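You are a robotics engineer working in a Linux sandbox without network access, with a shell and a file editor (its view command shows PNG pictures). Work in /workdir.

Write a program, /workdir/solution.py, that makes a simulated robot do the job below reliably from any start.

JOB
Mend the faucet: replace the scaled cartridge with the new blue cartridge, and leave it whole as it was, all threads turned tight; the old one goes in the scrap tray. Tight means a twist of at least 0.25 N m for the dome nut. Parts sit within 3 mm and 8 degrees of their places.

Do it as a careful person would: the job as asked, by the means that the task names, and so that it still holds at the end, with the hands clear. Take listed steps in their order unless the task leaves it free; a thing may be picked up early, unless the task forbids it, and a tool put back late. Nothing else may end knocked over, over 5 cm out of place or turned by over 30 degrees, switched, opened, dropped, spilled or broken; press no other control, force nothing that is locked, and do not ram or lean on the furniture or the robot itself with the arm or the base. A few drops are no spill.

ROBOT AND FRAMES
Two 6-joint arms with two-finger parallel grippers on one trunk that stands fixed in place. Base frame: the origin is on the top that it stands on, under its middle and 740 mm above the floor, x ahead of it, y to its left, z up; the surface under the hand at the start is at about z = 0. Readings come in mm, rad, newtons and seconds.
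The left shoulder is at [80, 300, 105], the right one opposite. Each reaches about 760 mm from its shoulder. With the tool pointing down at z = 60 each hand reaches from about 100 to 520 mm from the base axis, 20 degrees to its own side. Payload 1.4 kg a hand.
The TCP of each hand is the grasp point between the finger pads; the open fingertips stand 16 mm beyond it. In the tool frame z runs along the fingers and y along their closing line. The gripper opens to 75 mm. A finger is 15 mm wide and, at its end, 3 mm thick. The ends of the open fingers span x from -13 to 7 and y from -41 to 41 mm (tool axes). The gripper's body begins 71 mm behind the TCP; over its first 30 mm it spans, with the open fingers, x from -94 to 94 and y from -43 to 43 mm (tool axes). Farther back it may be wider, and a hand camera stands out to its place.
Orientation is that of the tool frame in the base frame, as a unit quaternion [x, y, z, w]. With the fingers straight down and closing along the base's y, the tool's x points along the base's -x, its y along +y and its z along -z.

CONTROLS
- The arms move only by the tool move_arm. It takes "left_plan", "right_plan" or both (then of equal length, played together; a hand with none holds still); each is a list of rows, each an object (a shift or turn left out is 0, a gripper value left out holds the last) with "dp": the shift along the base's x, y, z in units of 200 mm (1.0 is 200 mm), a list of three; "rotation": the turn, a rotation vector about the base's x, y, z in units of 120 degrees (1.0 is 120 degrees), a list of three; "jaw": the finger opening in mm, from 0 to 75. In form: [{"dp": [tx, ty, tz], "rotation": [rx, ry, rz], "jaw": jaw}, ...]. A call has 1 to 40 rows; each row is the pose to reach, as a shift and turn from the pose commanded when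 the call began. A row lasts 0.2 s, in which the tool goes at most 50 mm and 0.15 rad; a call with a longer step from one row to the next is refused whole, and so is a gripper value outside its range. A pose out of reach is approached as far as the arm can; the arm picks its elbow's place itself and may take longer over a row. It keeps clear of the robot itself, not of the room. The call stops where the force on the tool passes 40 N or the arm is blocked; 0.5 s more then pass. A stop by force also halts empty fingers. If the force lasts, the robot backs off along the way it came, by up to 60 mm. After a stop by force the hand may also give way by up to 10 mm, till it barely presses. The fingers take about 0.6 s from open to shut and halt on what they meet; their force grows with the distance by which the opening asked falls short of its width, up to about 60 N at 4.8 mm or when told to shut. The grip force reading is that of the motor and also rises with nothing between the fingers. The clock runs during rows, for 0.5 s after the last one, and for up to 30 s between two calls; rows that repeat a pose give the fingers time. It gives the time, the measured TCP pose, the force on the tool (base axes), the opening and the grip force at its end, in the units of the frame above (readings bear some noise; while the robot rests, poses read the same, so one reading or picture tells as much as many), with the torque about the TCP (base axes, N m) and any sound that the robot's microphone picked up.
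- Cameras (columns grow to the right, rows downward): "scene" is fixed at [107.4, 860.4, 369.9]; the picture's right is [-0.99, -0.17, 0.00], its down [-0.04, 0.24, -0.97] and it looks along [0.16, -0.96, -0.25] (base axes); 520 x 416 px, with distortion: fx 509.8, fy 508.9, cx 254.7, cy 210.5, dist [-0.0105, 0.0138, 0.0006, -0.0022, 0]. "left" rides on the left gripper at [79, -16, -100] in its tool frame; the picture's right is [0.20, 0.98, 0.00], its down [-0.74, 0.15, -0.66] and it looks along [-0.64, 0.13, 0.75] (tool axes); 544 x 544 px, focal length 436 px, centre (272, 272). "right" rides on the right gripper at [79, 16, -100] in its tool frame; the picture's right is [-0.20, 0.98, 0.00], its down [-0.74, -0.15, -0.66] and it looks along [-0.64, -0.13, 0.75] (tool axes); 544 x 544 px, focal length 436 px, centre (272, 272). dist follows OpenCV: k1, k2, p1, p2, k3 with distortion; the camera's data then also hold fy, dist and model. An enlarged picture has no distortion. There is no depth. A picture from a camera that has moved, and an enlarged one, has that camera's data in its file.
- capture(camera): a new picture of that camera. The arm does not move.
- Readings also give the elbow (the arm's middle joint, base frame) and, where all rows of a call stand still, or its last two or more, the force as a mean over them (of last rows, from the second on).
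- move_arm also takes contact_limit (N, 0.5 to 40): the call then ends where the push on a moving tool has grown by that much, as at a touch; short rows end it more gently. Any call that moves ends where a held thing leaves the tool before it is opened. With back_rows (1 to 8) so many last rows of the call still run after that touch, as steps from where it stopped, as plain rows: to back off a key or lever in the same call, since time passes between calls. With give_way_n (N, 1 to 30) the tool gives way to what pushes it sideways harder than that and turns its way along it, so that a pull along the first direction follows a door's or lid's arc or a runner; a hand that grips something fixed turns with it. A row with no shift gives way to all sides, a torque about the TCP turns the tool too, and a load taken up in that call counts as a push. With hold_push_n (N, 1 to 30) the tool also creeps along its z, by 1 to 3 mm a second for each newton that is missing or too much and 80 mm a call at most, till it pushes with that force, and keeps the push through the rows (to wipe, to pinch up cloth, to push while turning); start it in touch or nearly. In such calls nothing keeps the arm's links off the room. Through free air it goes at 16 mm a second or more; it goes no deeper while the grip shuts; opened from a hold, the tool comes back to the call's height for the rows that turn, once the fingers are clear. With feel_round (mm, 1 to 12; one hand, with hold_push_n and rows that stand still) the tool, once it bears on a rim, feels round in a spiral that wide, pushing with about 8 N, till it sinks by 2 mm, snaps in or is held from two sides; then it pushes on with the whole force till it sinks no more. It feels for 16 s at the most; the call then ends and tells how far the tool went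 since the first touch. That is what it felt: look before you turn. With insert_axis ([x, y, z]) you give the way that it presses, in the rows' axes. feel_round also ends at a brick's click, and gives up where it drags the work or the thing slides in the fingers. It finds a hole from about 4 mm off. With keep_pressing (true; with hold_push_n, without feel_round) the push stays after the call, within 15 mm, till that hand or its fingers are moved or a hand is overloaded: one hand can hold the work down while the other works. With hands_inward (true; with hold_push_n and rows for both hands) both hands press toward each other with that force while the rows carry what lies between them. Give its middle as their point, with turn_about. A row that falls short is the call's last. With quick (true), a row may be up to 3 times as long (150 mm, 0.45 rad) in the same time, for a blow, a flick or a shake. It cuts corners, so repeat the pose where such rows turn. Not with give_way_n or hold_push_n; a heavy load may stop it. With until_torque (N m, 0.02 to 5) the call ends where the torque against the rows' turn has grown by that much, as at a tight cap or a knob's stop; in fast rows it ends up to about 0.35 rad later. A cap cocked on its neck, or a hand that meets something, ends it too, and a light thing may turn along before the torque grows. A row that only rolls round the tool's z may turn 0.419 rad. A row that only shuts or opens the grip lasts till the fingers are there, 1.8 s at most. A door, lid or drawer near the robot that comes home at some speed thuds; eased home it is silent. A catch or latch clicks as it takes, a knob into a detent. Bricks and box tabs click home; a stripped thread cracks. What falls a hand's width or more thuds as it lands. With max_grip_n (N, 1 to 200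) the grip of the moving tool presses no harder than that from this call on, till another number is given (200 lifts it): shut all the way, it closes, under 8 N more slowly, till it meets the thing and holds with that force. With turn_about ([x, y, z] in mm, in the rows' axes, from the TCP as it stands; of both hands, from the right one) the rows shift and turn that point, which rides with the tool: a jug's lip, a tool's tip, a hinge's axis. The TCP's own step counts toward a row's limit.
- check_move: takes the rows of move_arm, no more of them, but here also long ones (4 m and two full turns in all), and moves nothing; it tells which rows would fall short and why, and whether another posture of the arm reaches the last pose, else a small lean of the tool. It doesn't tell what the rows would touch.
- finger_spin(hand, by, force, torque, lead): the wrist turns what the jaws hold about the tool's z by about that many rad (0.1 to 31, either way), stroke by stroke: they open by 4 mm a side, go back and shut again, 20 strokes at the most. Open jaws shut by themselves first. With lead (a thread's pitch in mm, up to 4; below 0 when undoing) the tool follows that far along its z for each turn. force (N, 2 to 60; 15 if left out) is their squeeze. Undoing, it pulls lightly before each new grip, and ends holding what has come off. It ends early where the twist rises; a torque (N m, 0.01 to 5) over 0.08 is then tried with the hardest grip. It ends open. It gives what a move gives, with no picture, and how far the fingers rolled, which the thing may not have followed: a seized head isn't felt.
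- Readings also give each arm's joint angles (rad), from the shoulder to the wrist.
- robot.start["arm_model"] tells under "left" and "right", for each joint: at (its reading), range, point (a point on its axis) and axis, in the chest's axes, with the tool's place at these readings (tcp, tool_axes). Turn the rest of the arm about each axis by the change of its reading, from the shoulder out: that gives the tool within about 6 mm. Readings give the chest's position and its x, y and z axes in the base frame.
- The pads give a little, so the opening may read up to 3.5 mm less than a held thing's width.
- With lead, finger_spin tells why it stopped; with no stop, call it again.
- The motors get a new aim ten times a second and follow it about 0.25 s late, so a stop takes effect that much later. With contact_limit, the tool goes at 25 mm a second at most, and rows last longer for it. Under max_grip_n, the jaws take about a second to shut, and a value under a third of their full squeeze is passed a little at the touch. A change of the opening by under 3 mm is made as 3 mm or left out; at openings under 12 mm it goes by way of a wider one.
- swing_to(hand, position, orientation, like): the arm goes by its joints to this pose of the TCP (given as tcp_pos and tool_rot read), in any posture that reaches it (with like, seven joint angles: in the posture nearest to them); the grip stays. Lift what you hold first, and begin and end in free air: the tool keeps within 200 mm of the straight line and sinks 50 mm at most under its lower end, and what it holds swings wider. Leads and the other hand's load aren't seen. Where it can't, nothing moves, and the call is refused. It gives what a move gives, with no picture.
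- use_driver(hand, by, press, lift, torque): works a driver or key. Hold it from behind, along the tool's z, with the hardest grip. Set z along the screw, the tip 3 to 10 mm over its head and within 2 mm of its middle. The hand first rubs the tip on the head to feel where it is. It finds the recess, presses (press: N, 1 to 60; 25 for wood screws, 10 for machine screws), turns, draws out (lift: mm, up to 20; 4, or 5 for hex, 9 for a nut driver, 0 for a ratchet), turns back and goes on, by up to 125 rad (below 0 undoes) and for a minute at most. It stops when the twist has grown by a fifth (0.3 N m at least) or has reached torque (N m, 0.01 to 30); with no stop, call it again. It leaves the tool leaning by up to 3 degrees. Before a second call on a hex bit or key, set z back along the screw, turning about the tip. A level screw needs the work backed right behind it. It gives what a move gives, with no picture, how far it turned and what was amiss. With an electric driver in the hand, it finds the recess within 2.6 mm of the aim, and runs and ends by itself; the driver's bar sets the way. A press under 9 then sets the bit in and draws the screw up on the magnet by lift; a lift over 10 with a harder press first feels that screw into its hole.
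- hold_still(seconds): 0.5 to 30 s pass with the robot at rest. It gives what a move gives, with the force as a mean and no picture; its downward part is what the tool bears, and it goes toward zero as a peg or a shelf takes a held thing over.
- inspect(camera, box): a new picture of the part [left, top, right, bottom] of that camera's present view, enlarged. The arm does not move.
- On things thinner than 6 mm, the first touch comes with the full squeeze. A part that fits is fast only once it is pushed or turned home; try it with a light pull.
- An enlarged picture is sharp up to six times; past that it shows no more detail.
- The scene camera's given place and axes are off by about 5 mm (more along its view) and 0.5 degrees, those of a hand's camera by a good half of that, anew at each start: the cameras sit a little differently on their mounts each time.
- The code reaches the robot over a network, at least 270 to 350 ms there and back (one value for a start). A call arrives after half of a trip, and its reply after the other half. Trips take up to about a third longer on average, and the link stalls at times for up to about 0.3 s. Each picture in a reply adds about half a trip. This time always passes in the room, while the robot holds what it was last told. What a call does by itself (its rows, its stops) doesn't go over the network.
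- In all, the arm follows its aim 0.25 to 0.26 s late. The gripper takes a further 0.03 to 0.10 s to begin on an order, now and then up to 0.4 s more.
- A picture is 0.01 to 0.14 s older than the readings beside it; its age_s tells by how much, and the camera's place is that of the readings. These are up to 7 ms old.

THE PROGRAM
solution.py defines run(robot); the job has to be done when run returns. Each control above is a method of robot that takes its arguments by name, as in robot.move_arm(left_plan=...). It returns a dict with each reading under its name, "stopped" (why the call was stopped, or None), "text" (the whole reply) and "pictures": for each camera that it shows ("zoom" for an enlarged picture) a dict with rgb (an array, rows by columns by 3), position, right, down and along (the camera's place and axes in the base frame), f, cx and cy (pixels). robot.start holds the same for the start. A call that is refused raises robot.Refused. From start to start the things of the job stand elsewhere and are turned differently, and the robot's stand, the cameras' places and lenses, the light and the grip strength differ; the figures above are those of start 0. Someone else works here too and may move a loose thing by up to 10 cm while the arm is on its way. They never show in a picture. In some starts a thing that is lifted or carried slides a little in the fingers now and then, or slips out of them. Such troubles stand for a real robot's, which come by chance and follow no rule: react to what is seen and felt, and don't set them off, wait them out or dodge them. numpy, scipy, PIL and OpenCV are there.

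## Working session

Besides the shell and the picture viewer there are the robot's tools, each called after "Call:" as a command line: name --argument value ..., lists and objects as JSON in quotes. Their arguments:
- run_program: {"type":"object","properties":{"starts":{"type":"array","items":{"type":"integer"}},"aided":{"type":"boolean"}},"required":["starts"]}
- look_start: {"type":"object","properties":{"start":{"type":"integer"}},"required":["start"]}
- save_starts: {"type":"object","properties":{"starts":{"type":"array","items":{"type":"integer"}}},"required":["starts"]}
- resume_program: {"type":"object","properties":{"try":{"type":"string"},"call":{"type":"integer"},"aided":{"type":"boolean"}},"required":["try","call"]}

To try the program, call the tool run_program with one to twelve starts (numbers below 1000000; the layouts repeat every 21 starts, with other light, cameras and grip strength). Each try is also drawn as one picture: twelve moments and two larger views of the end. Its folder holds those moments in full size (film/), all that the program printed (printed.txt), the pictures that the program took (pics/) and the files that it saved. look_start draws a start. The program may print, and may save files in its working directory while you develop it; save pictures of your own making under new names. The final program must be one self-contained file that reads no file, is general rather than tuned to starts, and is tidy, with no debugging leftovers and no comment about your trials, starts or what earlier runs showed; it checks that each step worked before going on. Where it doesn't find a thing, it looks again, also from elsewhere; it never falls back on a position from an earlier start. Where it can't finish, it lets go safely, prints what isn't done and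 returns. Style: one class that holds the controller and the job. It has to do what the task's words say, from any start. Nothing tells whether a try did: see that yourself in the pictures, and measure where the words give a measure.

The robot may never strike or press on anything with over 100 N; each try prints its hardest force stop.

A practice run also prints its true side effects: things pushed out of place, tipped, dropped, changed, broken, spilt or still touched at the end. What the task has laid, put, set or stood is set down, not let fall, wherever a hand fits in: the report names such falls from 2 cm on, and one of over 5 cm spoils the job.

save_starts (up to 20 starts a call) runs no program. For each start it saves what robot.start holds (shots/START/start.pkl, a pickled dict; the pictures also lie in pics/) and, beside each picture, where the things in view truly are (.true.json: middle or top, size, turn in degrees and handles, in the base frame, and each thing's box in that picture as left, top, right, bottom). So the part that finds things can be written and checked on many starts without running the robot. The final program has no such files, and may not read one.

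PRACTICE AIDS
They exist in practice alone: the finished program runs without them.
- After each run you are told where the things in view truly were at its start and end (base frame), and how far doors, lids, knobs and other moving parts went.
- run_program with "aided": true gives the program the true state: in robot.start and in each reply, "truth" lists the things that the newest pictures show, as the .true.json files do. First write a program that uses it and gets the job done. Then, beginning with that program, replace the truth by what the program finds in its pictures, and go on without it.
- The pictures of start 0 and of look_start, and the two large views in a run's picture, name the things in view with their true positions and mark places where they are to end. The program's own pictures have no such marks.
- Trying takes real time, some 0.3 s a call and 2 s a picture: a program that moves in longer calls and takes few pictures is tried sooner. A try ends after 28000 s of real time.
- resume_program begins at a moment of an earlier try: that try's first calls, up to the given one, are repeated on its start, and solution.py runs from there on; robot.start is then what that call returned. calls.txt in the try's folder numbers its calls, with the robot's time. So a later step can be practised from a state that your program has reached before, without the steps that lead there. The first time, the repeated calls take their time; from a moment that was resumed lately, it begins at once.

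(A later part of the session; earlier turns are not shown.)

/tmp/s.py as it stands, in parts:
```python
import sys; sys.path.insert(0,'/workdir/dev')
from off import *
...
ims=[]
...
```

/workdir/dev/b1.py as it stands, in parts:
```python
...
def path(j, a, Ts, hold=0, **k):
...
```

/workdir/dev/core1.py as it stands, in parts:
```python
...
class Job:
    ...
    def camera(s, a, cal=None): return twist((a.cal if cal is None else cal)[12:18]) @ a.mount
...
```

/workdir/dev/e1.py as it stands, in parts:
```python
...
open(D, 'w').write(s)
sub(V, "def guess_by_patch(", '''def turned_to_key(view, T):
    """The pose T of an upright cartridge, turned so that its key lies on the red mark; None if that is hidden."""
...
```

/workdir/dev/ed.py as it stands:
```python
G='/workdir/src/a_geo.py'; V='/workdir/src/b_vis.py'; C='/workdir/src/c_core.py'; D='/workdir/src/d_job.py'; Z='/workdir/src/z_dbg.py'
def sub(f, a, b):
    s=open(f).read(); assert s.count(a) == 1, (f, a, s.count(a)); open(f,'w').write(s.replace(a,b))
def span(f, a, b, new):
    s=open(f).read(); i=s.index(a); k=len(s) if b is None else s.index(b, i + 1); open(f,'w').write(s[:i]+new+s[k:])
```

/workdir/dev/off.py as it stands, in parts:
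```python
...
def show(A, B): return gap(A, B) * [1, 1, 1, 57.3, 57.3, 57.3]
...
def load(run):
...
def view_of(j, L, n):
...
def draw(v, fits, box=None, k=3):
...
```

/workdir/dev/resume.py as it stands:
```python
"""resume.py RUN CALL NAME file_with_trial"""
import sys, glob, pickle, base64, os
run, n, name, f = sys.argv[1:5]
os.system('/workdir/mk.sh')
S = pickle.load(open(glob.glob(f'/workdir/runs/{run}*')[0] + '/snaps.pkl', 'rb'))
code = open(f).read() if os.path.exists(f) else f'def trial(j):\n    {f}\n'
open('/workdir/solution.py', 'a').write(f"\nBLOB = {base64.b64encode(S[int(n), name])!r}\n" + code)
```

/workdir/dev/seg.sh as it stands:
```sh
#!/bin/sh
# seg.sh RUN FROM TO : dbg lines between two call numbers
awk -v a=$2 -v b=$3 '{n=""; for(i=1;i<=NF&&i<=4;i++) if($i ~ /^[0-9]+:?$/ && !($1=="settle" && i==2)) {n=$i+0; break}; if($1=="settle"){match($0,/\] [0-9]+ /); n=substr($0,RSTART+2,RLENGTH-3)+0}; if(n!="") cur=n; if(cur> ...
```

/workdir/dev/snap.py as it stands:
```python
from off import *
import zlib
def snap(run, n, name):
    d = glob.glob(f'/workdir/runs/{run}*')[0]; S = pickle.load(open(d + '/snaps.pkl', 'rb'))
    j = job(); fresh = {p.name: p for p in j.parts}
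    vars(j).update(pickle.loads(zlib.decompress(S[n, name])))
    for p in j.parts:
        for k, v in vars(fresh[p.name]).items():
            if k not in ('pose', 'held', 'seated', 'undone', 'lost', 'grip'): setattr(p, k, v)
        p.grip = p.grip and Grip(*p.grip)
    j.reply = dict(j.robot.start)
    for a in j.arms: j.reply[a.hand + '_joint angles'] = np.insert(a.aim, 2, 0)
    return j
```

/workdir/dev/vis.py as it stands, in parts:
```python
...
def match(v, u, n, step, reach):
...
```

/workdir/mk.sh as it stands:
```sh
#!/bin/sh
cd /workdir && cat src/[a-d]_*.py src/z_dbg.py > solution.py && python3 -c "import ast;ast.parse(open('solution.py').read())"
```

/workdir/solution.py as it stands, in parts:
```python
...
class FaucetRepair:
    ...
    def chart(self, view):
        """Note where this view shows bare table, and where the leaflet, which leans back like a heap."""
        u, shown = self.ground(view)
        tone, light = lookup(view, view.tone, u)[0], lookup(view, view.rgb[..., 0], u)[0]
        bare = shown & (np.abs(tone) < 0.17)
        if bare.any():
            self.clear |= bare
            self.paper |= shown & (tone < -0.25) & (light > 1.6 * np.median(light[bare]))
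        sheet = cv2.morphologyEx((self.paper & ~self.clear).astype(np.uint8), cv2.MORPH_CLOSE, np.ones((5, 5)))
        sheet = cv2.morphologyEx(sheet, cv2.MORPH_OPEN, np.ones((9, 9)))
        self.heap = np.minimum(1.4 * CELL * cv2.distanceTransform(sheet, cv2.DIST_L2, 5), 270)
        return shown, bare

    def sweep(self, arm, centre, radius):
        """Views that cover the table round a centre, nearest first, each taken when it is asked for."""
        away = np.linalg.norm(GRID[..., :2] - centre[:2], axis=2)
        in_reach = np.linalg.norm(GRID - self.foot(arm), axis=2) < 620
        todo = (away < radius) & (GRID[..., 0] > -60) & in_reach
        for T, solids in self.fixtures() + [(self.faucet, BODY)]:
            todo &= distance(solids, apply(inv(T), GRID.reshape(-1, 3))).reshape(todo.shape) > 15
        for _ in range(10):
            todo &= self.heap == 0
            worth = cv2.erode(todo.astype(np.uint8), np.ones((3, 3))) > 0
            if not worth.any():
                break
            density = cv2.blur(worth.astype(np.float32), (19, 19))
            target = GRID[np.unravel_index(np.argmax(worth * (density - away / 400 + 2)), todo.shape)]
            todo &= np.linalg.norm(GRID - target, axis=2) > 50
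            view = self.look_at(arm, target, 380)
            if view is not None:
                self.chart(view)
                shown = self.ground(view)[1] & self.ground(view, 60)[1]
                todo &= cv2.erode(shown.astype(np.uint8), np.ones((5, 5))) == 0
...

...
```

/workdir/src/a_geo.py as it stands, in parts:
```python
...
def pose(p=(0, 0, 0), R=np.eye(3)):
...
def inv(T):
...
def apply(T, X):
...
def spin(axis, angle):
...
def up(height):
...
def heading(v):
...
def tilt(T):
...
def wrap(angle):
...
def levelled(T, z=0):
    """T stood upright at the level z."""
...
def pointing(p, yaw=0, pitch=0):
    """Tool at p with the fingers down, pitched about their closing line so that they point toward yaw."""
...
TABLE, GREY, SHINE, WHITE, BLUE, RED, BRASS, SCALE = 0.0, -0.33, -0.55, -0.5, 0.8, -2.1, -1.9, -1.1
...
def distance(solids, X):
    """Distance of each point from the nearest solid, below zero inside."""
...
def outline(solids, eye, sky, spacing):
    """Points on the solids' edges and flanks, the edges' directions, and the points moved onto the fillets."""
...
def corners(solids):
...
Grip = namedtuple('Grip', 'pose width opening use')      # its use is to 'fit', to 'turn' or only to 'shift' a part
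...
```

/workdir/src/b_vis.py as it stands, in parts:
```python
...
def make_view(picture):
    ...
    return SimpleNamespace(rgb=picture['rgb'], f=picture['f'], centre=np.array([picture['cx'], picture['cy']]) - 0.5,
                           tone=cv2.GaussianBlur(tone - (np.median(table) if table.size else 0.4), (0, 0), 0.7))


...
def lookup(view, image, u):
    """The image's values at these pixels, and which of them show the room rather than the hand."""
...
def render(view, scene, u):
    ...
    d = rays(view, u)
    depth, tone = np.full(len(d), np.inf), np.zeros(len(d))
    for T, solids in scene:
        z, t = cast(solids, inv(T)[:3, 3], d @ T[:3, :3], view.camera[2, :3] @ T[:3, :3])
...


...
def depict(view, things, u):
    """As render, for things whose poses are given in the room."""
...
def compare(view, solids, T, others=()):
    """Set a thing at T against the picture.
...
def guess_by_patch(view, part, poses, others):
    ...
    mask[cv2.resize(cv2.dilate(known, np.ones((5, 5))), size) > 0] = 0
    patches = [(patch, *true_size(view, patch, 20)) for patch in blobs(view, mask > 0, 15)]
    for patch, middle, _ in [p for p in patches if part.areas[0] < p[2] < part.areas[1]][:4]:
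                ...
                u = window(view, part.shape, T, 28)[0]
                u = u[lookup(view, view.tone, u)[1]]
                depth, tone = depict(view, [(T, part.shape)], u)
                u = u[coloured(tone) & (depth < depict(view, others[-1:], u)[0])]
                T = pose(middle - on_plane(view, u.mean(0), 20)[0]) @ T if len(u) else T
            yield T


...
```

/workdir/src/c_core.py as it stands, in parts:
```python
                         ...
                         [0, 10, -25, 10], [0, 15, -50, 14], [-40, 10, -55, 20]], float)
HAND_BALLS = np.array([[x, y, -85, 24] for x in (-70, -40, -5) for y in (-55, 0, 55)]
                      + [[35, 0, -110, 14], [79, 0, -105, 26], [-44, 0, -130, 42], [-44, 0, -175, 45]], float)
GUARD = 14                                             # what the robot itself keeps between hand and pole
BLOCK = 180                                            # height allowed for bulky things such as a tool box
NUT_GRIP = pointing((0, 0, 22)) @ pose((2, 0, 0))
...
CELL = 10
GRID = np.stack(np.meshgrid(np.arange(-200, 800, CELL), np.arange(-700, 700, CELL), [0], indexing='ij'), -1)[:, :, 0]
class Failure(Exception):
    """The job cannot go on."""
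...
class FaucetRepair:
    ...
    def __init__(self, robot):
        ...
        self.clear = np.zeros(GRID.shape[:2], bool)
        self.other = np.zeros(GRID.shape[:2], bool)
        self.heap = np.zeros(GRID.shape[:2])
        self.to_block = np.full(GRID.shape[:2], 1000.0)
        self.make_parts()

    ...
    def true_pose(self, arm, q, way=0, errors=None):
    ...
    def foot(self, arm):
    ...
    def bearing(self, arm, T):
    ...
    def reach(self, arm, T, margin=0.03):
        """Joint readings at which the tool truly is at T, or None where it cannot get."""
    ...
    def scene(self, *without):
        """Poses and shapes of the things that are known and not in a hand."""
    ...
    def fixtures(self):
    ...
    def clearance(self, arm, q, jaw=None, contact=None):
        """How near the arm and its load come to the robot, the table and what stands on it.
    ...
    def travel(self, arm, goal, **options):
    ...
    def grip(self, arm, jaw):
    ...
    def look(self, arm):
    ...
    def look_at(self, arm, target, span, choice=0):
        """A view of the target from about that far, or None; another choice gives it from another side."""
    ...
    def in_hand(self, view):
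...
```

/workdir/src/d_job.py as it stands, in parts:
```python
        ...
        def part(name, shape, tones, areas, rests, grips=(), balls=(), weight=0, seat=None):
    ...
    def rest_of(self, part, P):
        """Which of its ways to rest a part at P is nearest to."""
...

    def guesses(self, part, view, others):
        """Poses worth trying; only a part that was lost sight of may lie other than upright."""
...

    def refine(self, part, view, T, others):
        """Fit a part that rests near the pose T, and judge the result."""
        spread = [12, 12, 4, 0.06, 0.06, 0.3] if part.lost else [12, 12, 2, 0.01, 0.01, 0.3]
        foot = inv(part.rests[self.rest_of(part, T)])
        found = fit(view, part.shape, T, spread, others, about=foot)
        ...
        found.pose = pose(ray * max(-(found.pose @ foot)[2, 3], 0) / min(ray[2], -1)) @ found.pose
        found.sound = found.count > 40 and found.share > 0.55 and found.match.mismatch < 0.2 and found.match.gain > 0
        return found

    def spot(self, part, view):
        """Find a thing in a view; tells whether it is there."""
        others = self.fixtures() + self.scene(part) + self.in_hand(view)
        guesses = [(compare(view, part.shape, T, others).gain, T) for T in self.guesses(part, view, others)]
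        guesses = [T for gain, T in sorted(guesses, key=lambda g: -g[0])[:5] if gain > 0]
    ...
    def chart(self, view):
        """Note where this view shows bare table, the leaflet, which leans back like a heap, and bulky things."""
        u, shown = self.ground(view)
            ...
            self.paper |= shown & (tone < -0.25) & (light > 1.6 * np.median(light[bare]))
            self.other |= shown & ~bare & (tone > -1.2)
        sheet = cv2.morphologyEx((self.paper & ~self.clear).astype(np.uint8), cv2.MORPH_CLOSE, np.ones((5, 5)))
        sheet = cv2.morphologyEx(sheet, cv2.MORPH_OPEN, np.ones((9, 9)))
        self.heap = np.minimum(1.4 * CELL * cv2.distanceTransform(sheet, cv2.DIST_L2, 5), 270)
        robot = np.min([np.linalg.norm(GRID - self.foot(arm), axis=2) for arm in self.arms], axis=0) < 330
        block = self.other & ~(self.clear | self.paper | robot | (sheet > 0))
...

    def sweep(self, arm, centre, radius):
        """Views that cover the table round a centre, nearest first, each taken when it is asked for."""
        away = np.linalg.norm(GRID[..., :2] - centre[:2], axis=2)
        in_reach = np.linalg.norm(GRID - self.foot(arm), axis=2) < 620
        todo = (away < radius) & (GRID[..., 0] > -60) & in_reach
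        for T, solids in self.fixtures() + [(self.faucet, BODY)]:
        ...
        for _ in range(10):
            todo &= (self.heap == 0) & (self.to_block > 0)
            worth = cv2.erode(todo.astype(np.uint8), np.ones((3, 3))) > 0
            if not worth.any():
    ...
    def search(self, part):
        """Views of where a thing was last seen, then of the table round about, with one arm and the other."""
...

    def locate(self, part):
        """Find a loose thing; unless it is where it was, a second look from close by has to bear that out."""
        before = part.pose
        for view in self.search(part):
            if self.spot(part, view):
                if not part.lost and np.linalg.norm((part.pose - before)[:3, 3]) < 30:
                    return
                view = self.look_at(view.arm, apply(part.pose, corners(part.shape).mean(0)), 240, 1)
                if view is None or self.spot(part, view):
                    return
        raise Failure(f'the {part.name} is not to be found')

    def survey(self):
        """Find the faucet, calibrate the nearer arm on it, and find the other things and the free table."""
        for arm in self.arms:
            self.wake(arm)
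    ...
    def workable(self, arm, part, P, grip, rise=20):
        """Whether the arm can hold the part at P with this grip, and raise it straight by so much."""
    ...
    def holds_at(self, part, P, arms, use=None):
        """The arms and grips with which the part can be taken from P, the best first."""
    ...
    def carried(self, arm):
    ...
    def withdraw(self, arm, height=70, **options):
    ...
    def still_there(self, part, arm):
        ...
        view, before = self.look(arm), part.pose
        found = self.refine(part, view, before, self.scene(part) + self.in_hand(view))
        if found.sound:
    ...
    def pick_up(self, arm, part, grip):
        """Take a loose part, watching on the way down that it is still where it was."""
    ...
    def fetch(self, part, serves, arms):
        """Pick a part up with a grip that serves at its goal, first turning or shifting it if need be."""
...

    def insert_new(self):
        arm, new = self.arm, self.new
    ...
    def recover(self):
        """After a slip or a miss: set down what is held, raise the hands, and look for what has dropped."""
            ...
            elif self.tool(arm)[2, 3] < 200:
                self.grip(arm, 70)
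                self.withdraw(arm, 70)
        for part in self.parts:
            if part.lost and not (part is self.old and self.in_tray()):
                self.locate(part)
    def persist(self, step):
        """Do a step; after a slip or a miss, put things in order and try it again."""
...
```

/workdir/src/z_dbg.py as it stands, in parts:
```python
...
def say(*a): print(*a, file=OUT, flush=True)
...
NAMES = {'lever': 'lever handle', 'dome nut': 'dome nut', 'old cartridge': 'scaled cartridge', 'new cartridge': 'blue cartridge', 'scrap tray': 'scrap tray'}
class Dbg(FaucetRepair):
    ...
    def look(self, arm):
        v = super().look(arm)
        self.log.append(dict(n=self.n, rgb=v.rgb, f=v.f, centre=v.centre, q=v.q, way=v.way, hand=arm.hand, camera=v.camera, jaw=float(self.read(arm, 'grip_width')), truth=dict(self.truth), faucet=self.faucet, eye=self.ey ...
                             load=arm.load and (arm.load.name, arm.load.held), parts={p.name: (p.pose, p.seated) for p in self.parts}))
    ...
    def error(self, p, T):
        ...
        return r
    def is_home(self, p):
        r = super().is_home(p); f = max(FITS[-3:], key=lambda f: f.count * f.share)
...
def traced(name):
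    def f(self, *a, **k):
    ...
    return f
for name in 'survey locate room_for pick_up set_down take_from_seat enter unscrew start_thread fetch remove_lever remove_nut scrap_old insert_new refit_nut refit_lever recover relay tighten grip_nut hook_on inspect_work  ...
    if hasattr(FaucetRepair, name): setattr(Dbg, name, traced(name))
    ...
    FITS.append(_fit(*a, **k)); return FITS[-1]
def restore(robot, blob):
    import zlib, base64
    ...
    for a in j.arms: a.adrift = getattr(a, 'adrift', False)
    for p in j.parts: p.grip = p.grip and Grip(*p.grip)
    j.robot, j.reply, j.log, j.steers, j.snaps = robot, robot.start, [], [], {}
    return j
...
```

View /tmp/m.png

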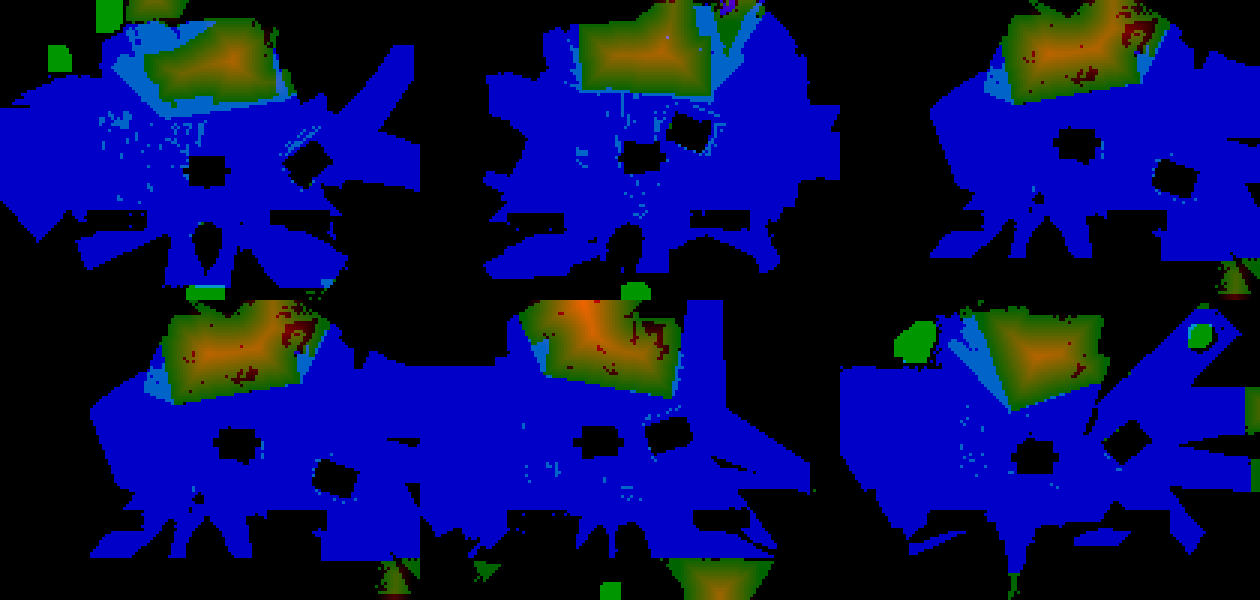

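```bash
cd /workdir && cat > /tmp/e.py <<'EOF'
import sys; sys.path.insert(0,'/workdir/dev')
from ed import *
sub(C, "        self.other = np.zeros(GRID.shape[:2], bool)\n", "")
sub(C, "# height allowed for bulky things such as a tool box", "# height allowed for what may stand on unseen table")
sub(D, "            self.other |= shown & ~bare & (tone > -1.2)\n", "")
sub(D, '''"""Note where this view shows bare table, the leaflet, which leans back like a heap, and bulky things."""''', '''"""Note where this view shows bare table, and where the leaflet, which leans back like a heap.

        Away from the arms and the faucet, any large area that has not been seen bare counts as a block.
        """''')
span(D, "        robot = np.min(", "        self.to_block", """        centres = [self.faucet[:3, 3]] + [self.foot(arm) for arm in self.arms]
        near = np.linalg.norm(GRID[:, :, None] - centres, axis=3).min(2) < 320
        block = cv2.morphologyEx((~(self.clear | near | (sheet > 0))).astype(np.uint8), cv2.MORPH_OPEN, np.ones((15, 15)))
""")
sub(D, "            todo &= (self.heap == 0) & (self.to_block > 0)\n", "            todo &= self.heap == 0\n")
sub(D, '''    def sweep(self, arm, centre, radius):
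        """Views that cover the table round a centre, nearest first, each taken when it is asked for."""''', '''    def sweep(self, arm, centre, radius, cells=True):
        """Views that cover these cells of the table round a centre, nearest first, each taken when it is asked for."""''')
sub(D, "todo = (away < radius) & (GRID[..., 0] > -60) & in_reach", "todo = cells & (away < radius) & (GRID[..., 0] > -60) & in_reach")
span(D, "    def locate(", "    def survey(", '''    def locate(self, part):
        """Find a loose thing; unless it is where it was, a second look from close by has to bear that out."""
        before = part.pose
        for view in self.search(part):
            if self.spot(part, view):
                close = None
                if part.lost or np.linalg.norm((part.pose - before)[:3, 3]) > 30:
                    list(self.sweep(view.arm, part.pose[:3, 3], 200, self.to_block < 0))
                    close = self.look_at(view.arm, apply(part.pose, corners(part.shape).mean(0)), 240, 1)
                if close is None or self.spot(part, close):
                    return
        raise Failure(f'the {part.name} is not to be found')

''')
sub(D, """                raise Failure(f'the {part.name} is not to be found')

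    # ---""", """                raise Failure(f'the {part.name} is not to be found')
            arm = min((a for a in self.arms if a.sights), key=lambda a: np.linalg.norm(part.pose[:3, 3] - self.foot(a)))
            list(self.sweep(arm, part.pose[:3, 3], 170, self.to_block < 0))

    # ---""")
EOF
python /tmp/e.py && python /tmp/s.py && cat > dev/mc.py <<'EOF'
"""share of random drop poses that some grip can take"""
from snap import *
import time
rng = np.random.default_rng(1); ims = []
for run in sys.argv[1:]:
    d = glob.glob(f'/workdir/runs/{run}*')[0]; S = pickle.load(open(d + '/snaps.pkl', 'rb')); n = min(n for n, k in S if k == 'insert_new')
    j = snap(run, n, 'insert_new')
    if j.to_block.min() > 0: j.to_block[:] = 1000
    im = np.dstack([j.clear * 90, (j.to_block < 0) * 60, j.heap * .5]).astype(np.uint8); im = cv2.resize(im, None, fx=5, fy=5, interpolation=0)
    for p in (j.lever, j.nut, j.new):
        keep = p.pose; ok = []; t = time.time()
        while len(ok) < 50:
            c = j.faucet[:3, 3] + np.r_[rng.normal(0, 110, 2), 0]; r = rng.integers(len(p.rests))
            P = pose(c) @ spin('z', rng.uniform(0, 360)) @ p.rests[r]; p.pose = P
            X = apply(P, outline(p.shape, np.array([0, 0, 1e3]), np.array([0, 0, 1.]), 5)[0])
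            if min(distance(S_, apply(inv(T), X)).min() for T, S_ in j.scene(p) + j.fixtures()) < 0.5: continue
            if map_coordinates(j.heap, (X[:, :2] - GRID[0, 0, :2]).T / CELL, order=1).max() > 0: continue
            h = next(j.holds_at(p, P, j.arms), None); ok.append(h is not None)
            u = ((c[:2] - GRID[0, 0, :2]) / 2).astype(int)
            if h is None: cv2.putText(im, p.name[0] + str(r), (u[1] - 5, u[0] + 4), 0, .35, (0, 255, 255), 1)
            else: cv2.circle(im, (int(u[1]), int(u[0])), 1, (0, 255, 0), -1)
        p.pose = keep; print(run, p.name, np.mean(ok), f'{time.time() - t:.0f}s')
    for T, S_ in j.scene() + j.fixtures():
        m = distance(S_, apply(inv(T), (GRID + (0, 0, 3)).reshape(-1, 3))).reshape(GRID.shape[:2]) < 2
        im[cv2.resize(m.astype(np.uint8), None, fx=5, fy=5, interpolation=0) > 0] |= 70
    ims.append(im[40:420, 140:560])
cv2.imwrite('/tmp/m2.png', np.hstack(ims))
EOF
cd dev && python mc.py 037_start6 037_start2 037_start0
```

```text
lever [(78, 8), (52, 8), (72, 12), (68, 8), (68, 8)]
dome nut [(300, 96), (144, 12), (288, 96)]
old cartridge [(304, 96), (72, 12)]
037_start6 lever 0.8 5s
037_start6 dome nut 0.84 12s
037_start6 new cartridge 0.88 4s
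037_start2 lever 0.94 3s
037_start2 dome nut 0.8 16s
037_start2 new cartridge 0.92 5s
037_start0 lever 0.8 6s
037_start0 dome nut 0.9 11s
037_start0 new cartridge 0.96 3s
```

View /tmp/m2.png

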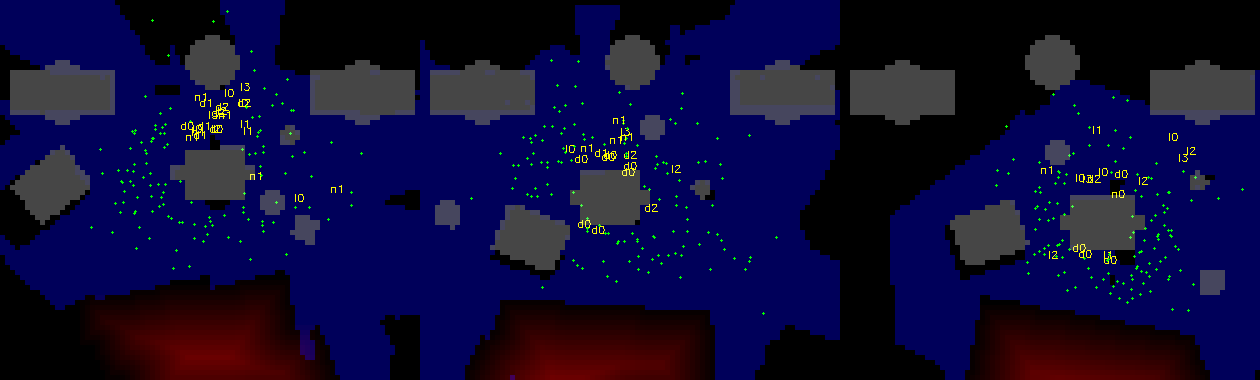

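```bash
cd /workdir && cat > dev/t_drop.py <<'EOF'
def trial(j):
    arm = j.arm; rng = np.random.default_rng(SEED); F = j.faucet
    j.chart(j.look(arm))
    serves = {j.nut.name: lambda _, g: True, j.lever.name: lambda _, g: j.workable(arm, j.lever, F @ up(125), g, 32), j.new.name: lambda _, g: j.workable(arm, j.new, F @ up(78), g, 42)}
    alive = [getattr(j, n) for n in WHICH]
    for cycle in range(CYCLES):
        for p in list(alive):
            n0 = j.n
            try:
                j.persist(lambda: j.fetch(p, serves[p.name], [arm]))
                if cycle: say('== fetched', p.name, j.n - n0, 'calls')
                if cycle == CYCLES - 1:
                    j.recover(); continue
                for _ in range(200):
                    c = F[:3, 3] + spin('z', rng.uniform(-180, 180))[:3, 0] * rng.uniform(90, 190) + (0, 0, rng.uniform(110, 190))
                    T = pointing(c, rng.uniform(-180, 180), rng.uniform(0, 50)) @ spin('z', rng.uniform(-180, 180)); q = j.reach(arm, T)
                    if q is not None and j.clearance(arm, q) > 20 and c[0] > 130 and (c[1] - F[1, 3]) * arm.side > -60: break
                j.travel(arm, q)
                p.pose = j.carried(arm); arm.load = None; j.grip(arm, 70); p.lost = True
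                j.recover()
                t = j.truth[NAMES[p.name]]; say('== dropped', p.name, 'at', c, 'lies', t['centre'], t.get('tilt'), 'rest', j.rest_of(p, p.pose), j.error(p, p.pose))
            except Failure as e:
                say('== FAILED', p.name, cycle, j.n, repr(e), j.truth[NAMES[p.name]]['centre'], j.truth[NAMES[p.name]].get('tilt')); alive.remove(p); p.lost = False
                try: j.recover()
                except Failure: return
EOF
cat > dev/drop.sh <<'EOF'
#!/bin/sh
# drop.sh RUN SEED CYCLES "WHICH"
cd /workdir; n=$(grep -m1 "^> insert_new" runs/$1*/dbg.txt | awk '{print $3}')
(echo "SEED=$2; CYCLES=$3; WHICH='${4:-nut lever new}'.split()"; cat dev/t_drop.py) > /tmp/t.py
python dev/resume.py $1 $n insert_new /tmp/t.py; echo $n
EOF
chmod +x dev/drop.sh; cat > /tmp/e.py <<'EOF'
import sys; sys.path.insert(0,'/workdir/dev')
from ed import *
sub(Z, "    for p in j.parts: p.grip = p.grip and Grip(*p.grip)\n", "    for p in j.parts: p.grip = p.grip and Grip(*(p.grip + ('fit',))[:4])\n    j.to_block = getattr(j, 'to_block', np.full(j.heap.shape, 1e3))\n")
sub(Z, "def restore(robot, blob):", "def restore(robot, blob):")
sub(Z, "    def is_home(self, p):", """    def pick_up(self, arm, p, g):
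        T = p.pose @ g.pose; say(f'  grip {self.n} {arm.hand[0]} {p.name} rest {self.rest_of(p, p.pose)} {g.use} w{g.width} o{g.opening} slant {180 - tilt(T):.0f} to {wrap(heading(T[:3, 2]) - self.bearing(arm, T)):.0f} at', p.pose[:3, 3])
        return traced('pick_up')(self, arm, p, g)
    def is_home(self, p):""")
sub(Z, "'survey locate room_for pick_up set_down", "'survey locate room_for set_down")
EOF
python /tmp/e.py; dev/drop.sh 037_start8 1 5
```

```text
139
```

Call:
resume_program --try "037_start8" --call 139 --aided true

```text
start 8: the program ran to its end; ended at 1221 s after 304 calls; force stops 0; side effects: mx lever was dropped, not set down; mx knurled nut was dropped, not set down; picture: runs/038_start8/film.png
truly, at the start (base frame, mm): blue cartridge middle [287.0, 241.0, 33.0], turned -37.0 degrees; dome nut middle [315.0, 100.0, 108.0], turned -90.0 degrees; lever handle middle [282.0, 100.0, 138.0], turned -90.0 degrees; scrap top [233.0, -204.0, 4.0], turned -123.0 degrees; scrap tray middle [233.0, -204.0, 15.0], turned -123.0 degrees; leaflet middle [604.0, -13.0, 133.0], turned -95.0 degrees; pen pot middle [710.0, -450.0, 49.0], turned -90.0 degrees; tool box middle [700.0, 590.0, 62.0], turned -90.0 degrees
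truly, at the end (base frame, mm): blue cartridge middle [276.0, 217.0, 19.0], turned -63.0 degrees; dome nut middle [495.0, 129.0, 13.0], turned -175.0 degrees; lever handle middle [134.0, 175.0, 14.0], turned 126.0 degrees; scaled cartridge middle [234.0, -202.0, 37.0], turned -156.0 degrees; scrap top [233.0, -204.0, 4.0], turned -123.0 degrees; scrap tray middle [233.0, -204.0, 15.0], turned -123.0 degrees
truly, parts that move: tool box lid turns from 0 (shut) to 105 (open) degrees: -0 at the start, -0 to -0 on the way, -0 at the end
END 443 1221.2
```

```bash
cd /workdir && cat > dev/brief.sh <<'EOF'
#!/bin/sh
grep "^==\|^X\|^  grip\|^   !\|Error" /workdir/runs/$1*/dbg.txt | sed -E 's/ +/ /g; s/\[\([0-9]+\.[0-9].*//' | cut -c1-${2:-150}
EOF
chmod +x dev/brief.sh; dev/brief.sh 038
```

```text
 grip 143 l dome nut rest 0 fit w48.5 o70 slant 0 to 77 at [177.7 -0.1 0.2]
 ! 153 ['heard: thud'] 
== dropped dome nut at [416.9 160.2 177.2] lies [396.0, 180.0, 13.0] 0 rest 0 err [ 0.2 -0.6 -0. ] yaw 114 tilt 1/0
 grip 161 l lever rest 0 fit w44 o66 slant 20 to 0 at [453.9 356.4 1.5]
X pick_up 165: Setback('the lever is not where it was')
 grip 175 l lever rest 0 fit w44 o66 slant 19 to 19 at [422.8 280.9 -0. ]
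 ! 185 ['heard: thud'] 
== dropped lever at [217.1 209.7 174.8] lies [106.0, 187.0, 14.0] 0 rest 0 err [-2.5 1.5 0.1] yaw -0 tilt 1/0
 grip 200 l new cartridge rest 0 fit w8.5 o40 slant 18 to 68 at [290.3 239.4 0. ]
== dropped new cartridge at [353.2 193.6 140.1] lies [301.0, 289.0, 16.0] 90 rest 1 err [0.4 1.5 2.7] tilt 92/90
 grip 226 l dome nut rest 0 fit w48.5 o70 slant 3 to 9 at [401.3 177.7 0.5]
== fetched dome nut 12 calls
 ! 236 ['heard: thud'] 
X locate 320: Failure('the dome nut is not to be found')
== FAILED dome nut 1 320 Failure('the dome nut is not to be found') [495.0, 129.0, 13.0] 0
 grip 333 l lever rest 0 shift w44 o66 slant 46 to -106 at [138.1 192.4 -0.1]
X pick_up 352: Setback('the hand does not get to its place')
 ! 354 ["left hand out of reach, approached as far as the arm can: row 1 (row 1: the arm would meet the robot's body; short by 20.0 mm and "] 
 grip 365 l lever rest 0 shift w44 o66 slant 39 to -104 at [137.1 192.2 -0.1]
 grip 385 l lever rest 0 fit w44 o66 slant 20 to 85 at [271.1 490.5 1.2]
== fetched lever 66 calls
== dropped lever at [193.1 124.7 133.6] lies [134.0, 175.0, 14.0] 180 rest 2 err [-1.1 3.1 -0.8] tilt 179/180
 grip 413 l new cartridge rest 1 turn w34.5 o56.5 slant 40 to 23 at [333. 297.9 18.4]
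 grip 431 l new cartridge rest 0 fit w8.5 o40 slant 19 to 85 at [344.2 324.9 -0. ]
== fetched new cartridge 32 calls
 ! 441 ['heard: thud'] 
X recover 442: Setback('a pose is out of reach')
== FAILED new cartridge 1 442 Setback('a pose is out of reach') [276.0, 217.0, 19.0] 90
X recover 443: Setback('a pose is out of reach')
```

```bash
cd /workdir && dev/seg.sh 038 236 262 200 | grep -v sight | head -20; dev/seg.sh 038 333 354 200 | grep -v sight| head; cat > dev/pics.py <<'EOF'
"""pics.py RUN n1 n2 ... : contact sheet of logged views with the true place of a part ringed"""
from off import *
j, L = load(sys.argv[1]); ims = []
ns = [int(a) for a in sys.argv[2:]]
for r in L['views']:
    if (ns[0] <= r['n'] <= ns[1] if len(ns) == 2 else r['n'] in ns) and len(ims) < 12:
        im = np.ascontiguousarray(np.clip(cv2.imdecode(r['rgb'], 1)[..., ::-1] * 1.4, 0, 255).astype(np.uint8))
        cv2.putText(im, str(r['n']), (5, 30), 0, 1, (0, 255, 255), 2); ims.append(cv2.resize(im, (320, 320) if len(ns) == 2 or len(ns) > 3 else (420, 420), interpolation=cv2.INTER_AREA))
k = 4 if len(ims) > 3 else len(ims)
ims += [0 * ims[0]] * (-len(ims) % k)
cv2.imwrite('/tmp/p.png', np.vstack([np.hstack(ims[i:i + k]) for i in range(0, len(ims), k)]))
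EOF
cd dev && python pics.py 038 237 256
```

```text
 ! 236 ['heard: thud'] [(69.8, 0.2), (0.0, 46.6)]
> recover 236 t=638.8
 spot 240 lever True [(188, 0.91, 0, 0.03, 5160), (188, 0.91, 0, 0.03, 5161)] (([139.3, 191.6, -0. ]), 0, 'err [-0.4 0.8 -0.5] yaw -0 tilt 1/0')
 spot 242 dome nut False [(5, 0.03, 0, 0.3, -1367), (0, 0.0, 1, 0.1, 264)] 
 spot 244 dome nut False [(11, 0.07, 0, 0.33, 878)] 
 spot 246 dome nut False [(24, 0.29, 0, 0.29, 2195), (23, 0.26, 0, 0.32, 2425)] 
 spot 248 dome nut False [(56, 0.23, 0, 0.25, 330), (49, 0.2, 0, 0.31, 502)] 
 spot 250 dome nut False [(0, 0.0, 0, 0.15, -2159)] 
 spot 252 dome nut False [(25, 0.93, 1, 0.16, 566), (2, 0.14, 1, 0.11, 597)] 
 spot 254 dome nut False [(18, 1.0, 1, 0.35, 22), (12, 0.13, 0, 0.16, 304)] 
 spot 256 dome nut False [(24, 0.96, 1, 0.05, 192), (24, 0.96, 1, 0.04, 202)] 
 spot 258 dome nut False [(27, 0.3, 0, 0.04, -39)] 
 spot 262 dome nut False [(0, 0.0, 0, 0.26, -986)] 
 grip 333 l lever rest 0 shift w44 o66 slant 46 to -106 at [138.1 192.4 -0.1]
> pick_up 333 t=951.5 lever
 there 335 lever True 149 0.86 m0.07 err [-4.7 1. -0.7] yaw -1 tilt 3/0
 there 337 lever True 145 0.76 m0.07 err [-4.7 1.8 -0.7] yaw -1 tilt 4/0
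X pick_up 352: Setback('the hand does not get to its place')
> recover 352 t=983.8 SAG [ 2.1 3. 2.4 -2.9 1.8 1.2]
 ! 354 ["left hand out of reach, approached as far as the arm can: row 1 (row 1: the arm would meet the robot's body; short by 20.0 mm and "] [(69.2, 0.0), (70.0, 0.2)]
```

View /tmp/p.png

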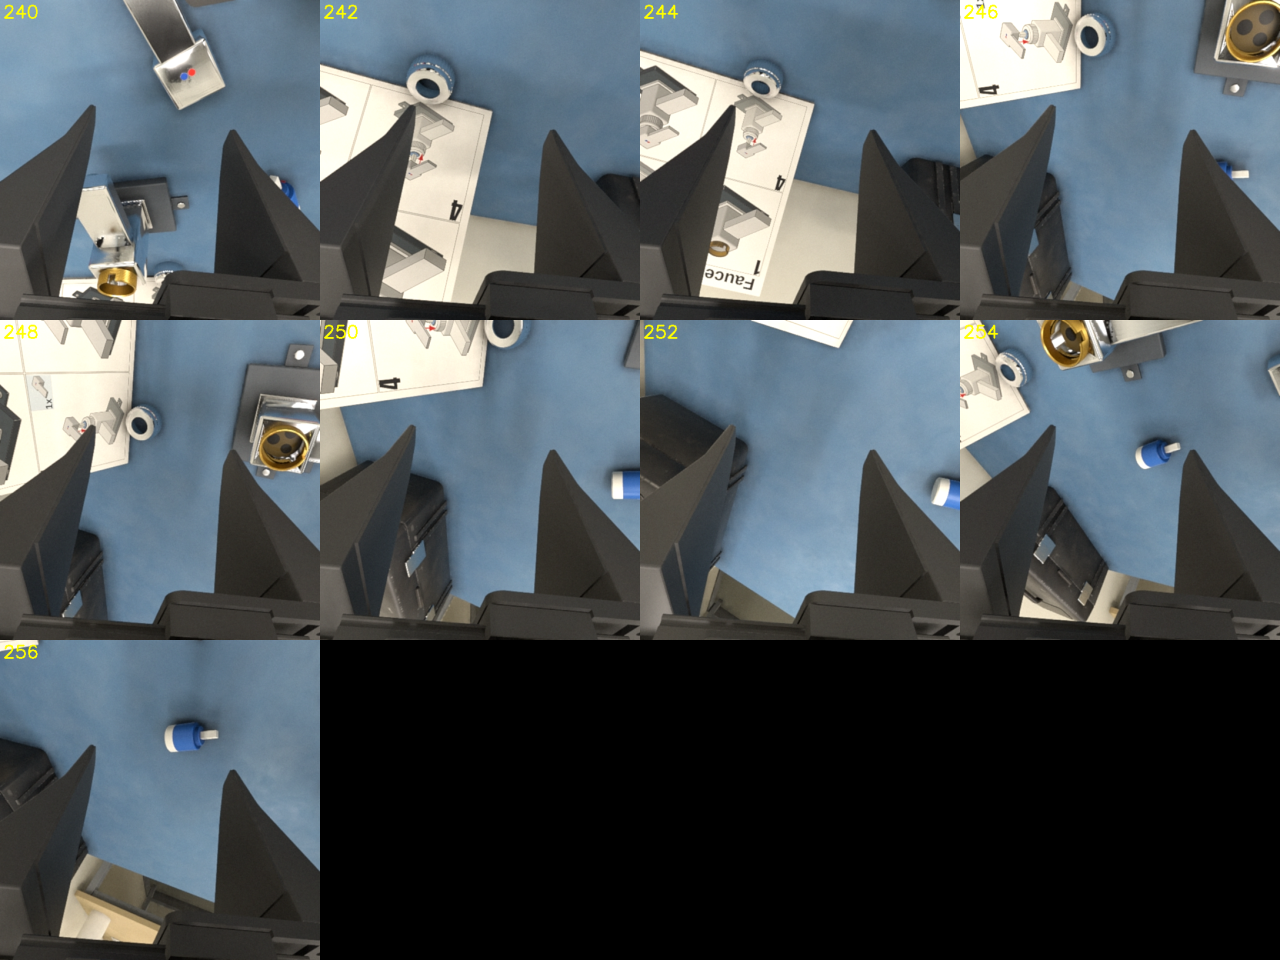

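```bash
cd /workdir && cat > /tmp/e.py <<'EOF'
import sys; sys.path.insert(0,'/workdir/dev')
from ed import *
sub(V, "                           tone=cv2.GaussianBlur(tone - (np.median(table) if table.size else 0.4), (0, 0), 0.7))",
       "                           tone=cv2.GaussianBlur(tone - (np.median(table) if table.size else 0.4), (0, 0), 0.7),\n                           backdrop=np.zeros_like(tone))")
sub(V, "    depth, tone = np.full(len(d), np.inf), np.zeros(len(d))\n    for T, solids in scene:", "    depth, tone = np.full(len(d), np.inf), lookup(view, view.backdrop, u)[0]\n    for T, solids in scene:")
span(V, "def guess_by_patch(", "    patches = [", '''def coarse_pixels(view):
    """The middles of the picture's squares of 4 x 4 pixels."""
    return np.stack(np.meshgrid(*[np.arange(2, n, 4) for n in view.tone.shape[::-1]]), -1)


def find_backdrop(view, others):
    """Note as the view's backdrop the grey or white areas that are wider than any part and not explained."""
    u = coarse_pixels(view)
    tone, free = lookup(view, view.tone, u)
    grey = (tone < -0.17) & (tone > -1) & np.isinf(depict(view, others, u.reshape(-1, 2))[0]).reshape(tone.shape)
    grey = cv2.medianBlur((grey | ~free).astype(np.uint8), 3)
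    radius = 32 * view.f / view.camera[2, 3] / 4
    cores = cv2.distanceTransform(grey, cv2.DIST_L2, 5) > radius
    wide = cv2.distanceTransform((~(cores & free)).astype(np.uint8), cv2.DIST_L2, 5) < radius
    view.backdrop = cv2.resize(np.float32(WHITE) * wide, view.tone.shape[::-1])


def guess_by_patch(view, part, poses, others):
    """These poses of a part, shifted onto each patch of its colour that the other things do not explain."""
    def coloured(tone):
        return (tone > part.tones[0]) & (tone < part.tones[1])
    u = coarse_pixels(view)
    known = coloured(depict(view, others, u.reshape(-1, 2))[1]).reshape(u.shape[:2]).astype(np.uint8)
    known = cv2.resize(cv2.dilate(known, np.ones((5, 5))), view.tone.shape[::-1])
    mask = cv2.morphologyEx(coloured(view.tone).astype(np.uint8), cv2.MORPH_OPEN, np.ones((3, 3)))
    mask[known > 0] = 0
''')
sub(V, """                u = u[lookup(view, view.tone, u)[1]]
                depth, tone = depict(view, [(T, part.shape)], u)
                u = u[coloured(tone) & (depth < depict(view, others[-1:], u)[0])]
""", """                masked, free = lookup(view, known, u)
                u = u[free & (masked == 0)]
                depth, tone = depict(view, [(T, part.shape)], u)
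                u = u[coloured(tone) & (depth < depict(view, others[-1:], u)[0])]
""")
sub(D, """        others = self.fixtures() + self.scene(part) + self.in_hand(view)
        guesses""", """        others = self.surroundings(part, view)
        guesses""")
sub(D, "        found = self.refine(part, view, before, self.scene(part) + self.in_hand(view))", "        found = self.refine(part, view, before, self.surroundings(part, view))")
sub(D, "    def guesses(self, part", '''    def surroundings(self, part, view):
        """The known things that a view may show beside this one; what else it shows becomes its backdrop."""
        others = self.fixtures() + self.scene(part) + self.in_hand(view)
        find_backdrop(view, others)
        return others

    def guesses(self, part''')
sub(D, """                self.grip(arm, 70)
                self.withdraw(arm, 70)
""", """                self.grip(arm, 70)
                with suppress(Setback):
                    self.withdraw(arm, 70)
""")
EOF
python /tmp/e.py; cat > dev/r10.py <<'EOF'
"""r10.py RUN part n n n : spot a lost part in logged views"""
from off import *
NAMES = {'lever': 'lever handle', 'nut': 'dome nut', 'old': 'scaled cartridge', 'new': 'blue cartridge', 'tray': 'scrap tray'}
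j, L = load(sys.argv[1]); p = getattr(j, sys.argv[2]); ims = []
FITS = []; _fit = fit
def fit(*a, **k):
    FITS.append(_fit(*a, **k)); return FITS[-1]
for n in map(int, sys.argv[3:]):
    v = view_of(j, L, n); j.arm = v.arm; p.lost = True; FITS.clear(); r = j.spot(p, v)
    fs = sorted(FITS, key=lambda f: -f.match.gain * f.share); t = v.rec['truth'][NAMES[sys.argv[2]]]
    print(n, r, [(f.count, round(float(f.share), 2), j.rest_of(p, f.pose), round(float(f.match.mismatch), 2), int(f.match.gain)) for f in fs[:3]], p.pose[:3, 3] if r else '', 'true', t['centre'], t['tilt'])
    v.rgb = np.where((v.backdrop < -.2)[..., None], v.rgb * [1, .6, 1], v.rgb).astype(np.uint8)
    ims.append(cv2.resize(draw(v, fs[:1], k=1), (400, 400)))
cv2.imwrite('/tmp/p.png', np.hstack(ims[:3]))
EOF
cd dev; python r10.py 038 nut 242 244 246 248 250 252 254 256
```

```text
242 True [] [498.7 129.4   0. ] true [495.0, 129.0, 13.0] 0
244 True [] [488.1 131.9  26.2] true [495.0, 129.0, 13.0] 0
246 False []  true [495.0, 129.0, 13.0] 0
248 True [] [496.8 125.9  -0. ] true [495.0, 129.0, 13.0] 0
250 True [] [498.5 129.1   0. ] true [495.0, 129.0, 13.0] 0
252 False []  true [495.0, 129.0, 13.0] 0
254 True [] [497.1 127.7   0.4] true [495.0, 129.0, 13.0] 0
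256 False []  true [495.0, 129.0, 13.0] 0
```

View /tmp/p.png

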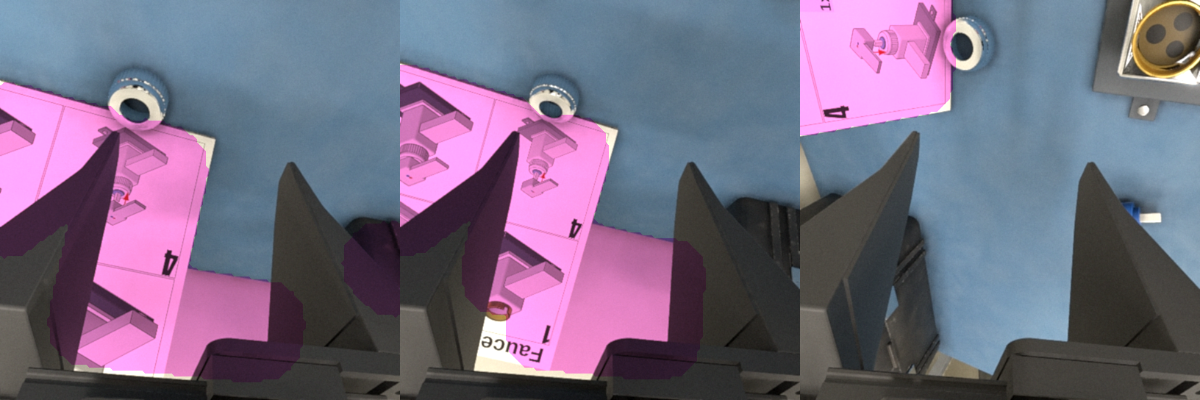

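```bash
cd /workdir && sed -i 's/^FITS = \[\]; _fit = fit/import off; FITS = []; _fit = fit/; s/^for n in map(int, sys.argv\[3:\]):/off.fit = fit\nfor n in map(int, sys.argv[3:]):/' dev/r10.py && cat > /tmp/s.py <<'EOF'
import sys; sys.path.insert(0,'/workdir/dev')
from off import *
j, L = load('038'); a=j.arms[0]
v=view_of(j,L,337); P=j.lever.pose
k=0
for h,q0,path,q,aim,load_ in L['steers']:
    T=j.true_pose(a,path[-1])
    if h=='left' and np.linalg.norm(T[:3,3]-P[:3,3])<30 and k<7:
        k+=1; N=j.true_pose(a,q)
        print(np.degrees(path[-1]), 'miss',show(N,T), 'balls z', (apply(N,HAND_BALLS[:,:3])[:,2]-HAND_BALLS[:,3]).min().round(), 'cam', apply(N,(79,-16,-105)), 'back', apply(N,(-94,0,-71)), 'clear', j.clearance(a,q,66,j.lever).round())
EOF
python /tmp/s.py; cd dev; python pics.py 038 335 337 367
```

```text
[ 12.5  20.7 135.   67.2  65.9  29.6] miss [ 6.6 -0.5 15.2 -0.9  0.7  2.2] balls z 12.0 cam [176.6 182.3 163.4] back [247.5 238.8  11.3] clear 14.0
[ 12.5  20.7 135.   67.2  65.9  29.6] miss [ 5.1 -1.7 12.5 -1.2 -0.5  1.3] balls z 12.0 cam [172.2 181.3 161.4] back [247.3 235.7  10.6] clear 14.0
[ 12.5  20.7 135.   67.2  65.9  29.6] miss [ 5.  -1.6 13.  -1.2 -0.3  1.2] balls z 12.0 cam [172.6 181.4 161.7] back [247.1 235.7  10.6] clear 14.0
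[ 12.5  20.7 135.   67.2  65.9  29.6] miss [ 4.4 -1.6 12.7 -0.8 -0.3  0.9] balls z 12.0 cam [171.9 180.4 161.4] back [246.8 235.3  10.7] clear 14.0
[ 12.5  20.7 135.   67.2  65.9  29.6] miss [ 4.5 -1.4 12.7 -0.7 -0.1  0.8] balls z 11.0 cam [172.3 180.1 161.3] back [246.8 235.4  10.5] clear 13.0
[ 12.5  20.7 135.   67.2  65.9  29.6] miss [ 3.9 -1.5 11.6 -0.4  0.1  0.8] balls z 10.0 cam [172.2 179.5 160. ] back [246.1 235.4   9.2] clear 12.0
[ 12.5  20.7 135.   67.2  65.9  29.6] miss [ 3.3 -0.9 10.5 -0.6 -0.2  0.6] balls z 9.0 cam [170.8 180.3 159.2] back [245.9 235.5   8.6] clear 11.0
```

View /tmp/p.png

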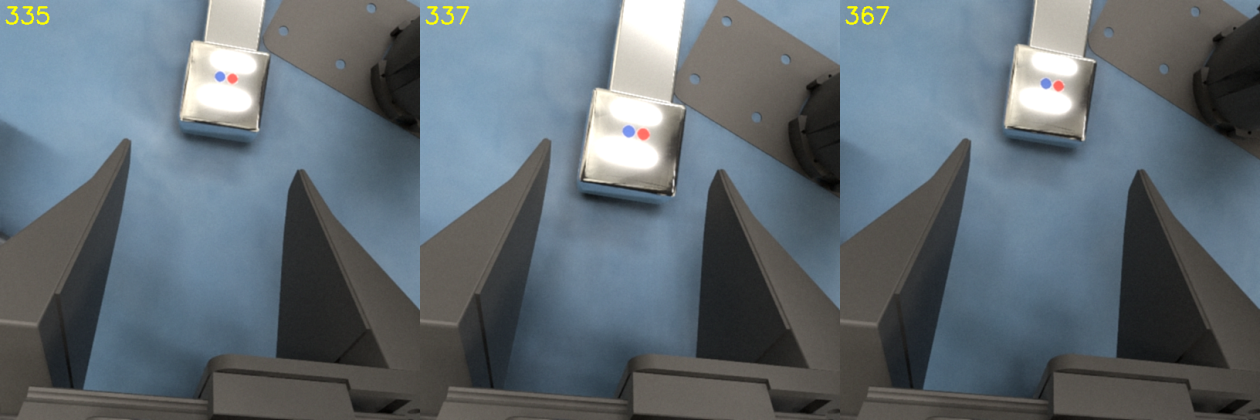

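```bash
cd /workdir && cat > /tmp/e.py <<'EOF'
import sys; sys.path.insert(0,'/workdir/dev')
from ed import *
sub(C, "HAND_BALLS = np.array([[x, y, -85, 24] for x in (-70, -40, -5) for y in (-55, 0, 55)]\n", "HAND_BALLS = np.array([[x, y, -85, 24] for x in (-70, -40, -5) for y in (-55, 0, 55)] + [[-85, y, -82, 20] for y in (-25, 25)]\n")
span(D, "        foot = inv(part.rests[self.rest_of(part, T)])", "        found.sound =", """        rest = part.rests[self.rest_of(part, T)]
        found = fit(view, part.shape, T, spread, others, about=inv(rest))
        found.match = compare(view, part.shape, found.pose, others)
        foot = found.pose @ inv(rest)
        if part.lost and foot[2, 3] < 4 and tilt(foot) < 7:
            core, ray = (foot @ up(15))[:3, 3], (foot @ up(15) - view.camera)[:3, 3]
            found.pose = levelled(pose(core + ray * (15 - core[2]) / ray[2], foot[:3, :3])) @ rest
""")
sub(Z, "truth=dict(self.truth), faucet", "truth=dict(self.truth), fresh=set(self.fresh), faucet")
EOF
python /tmp/e.py; dev/drop.sh 037_start4 2 6
```

```text
134
```

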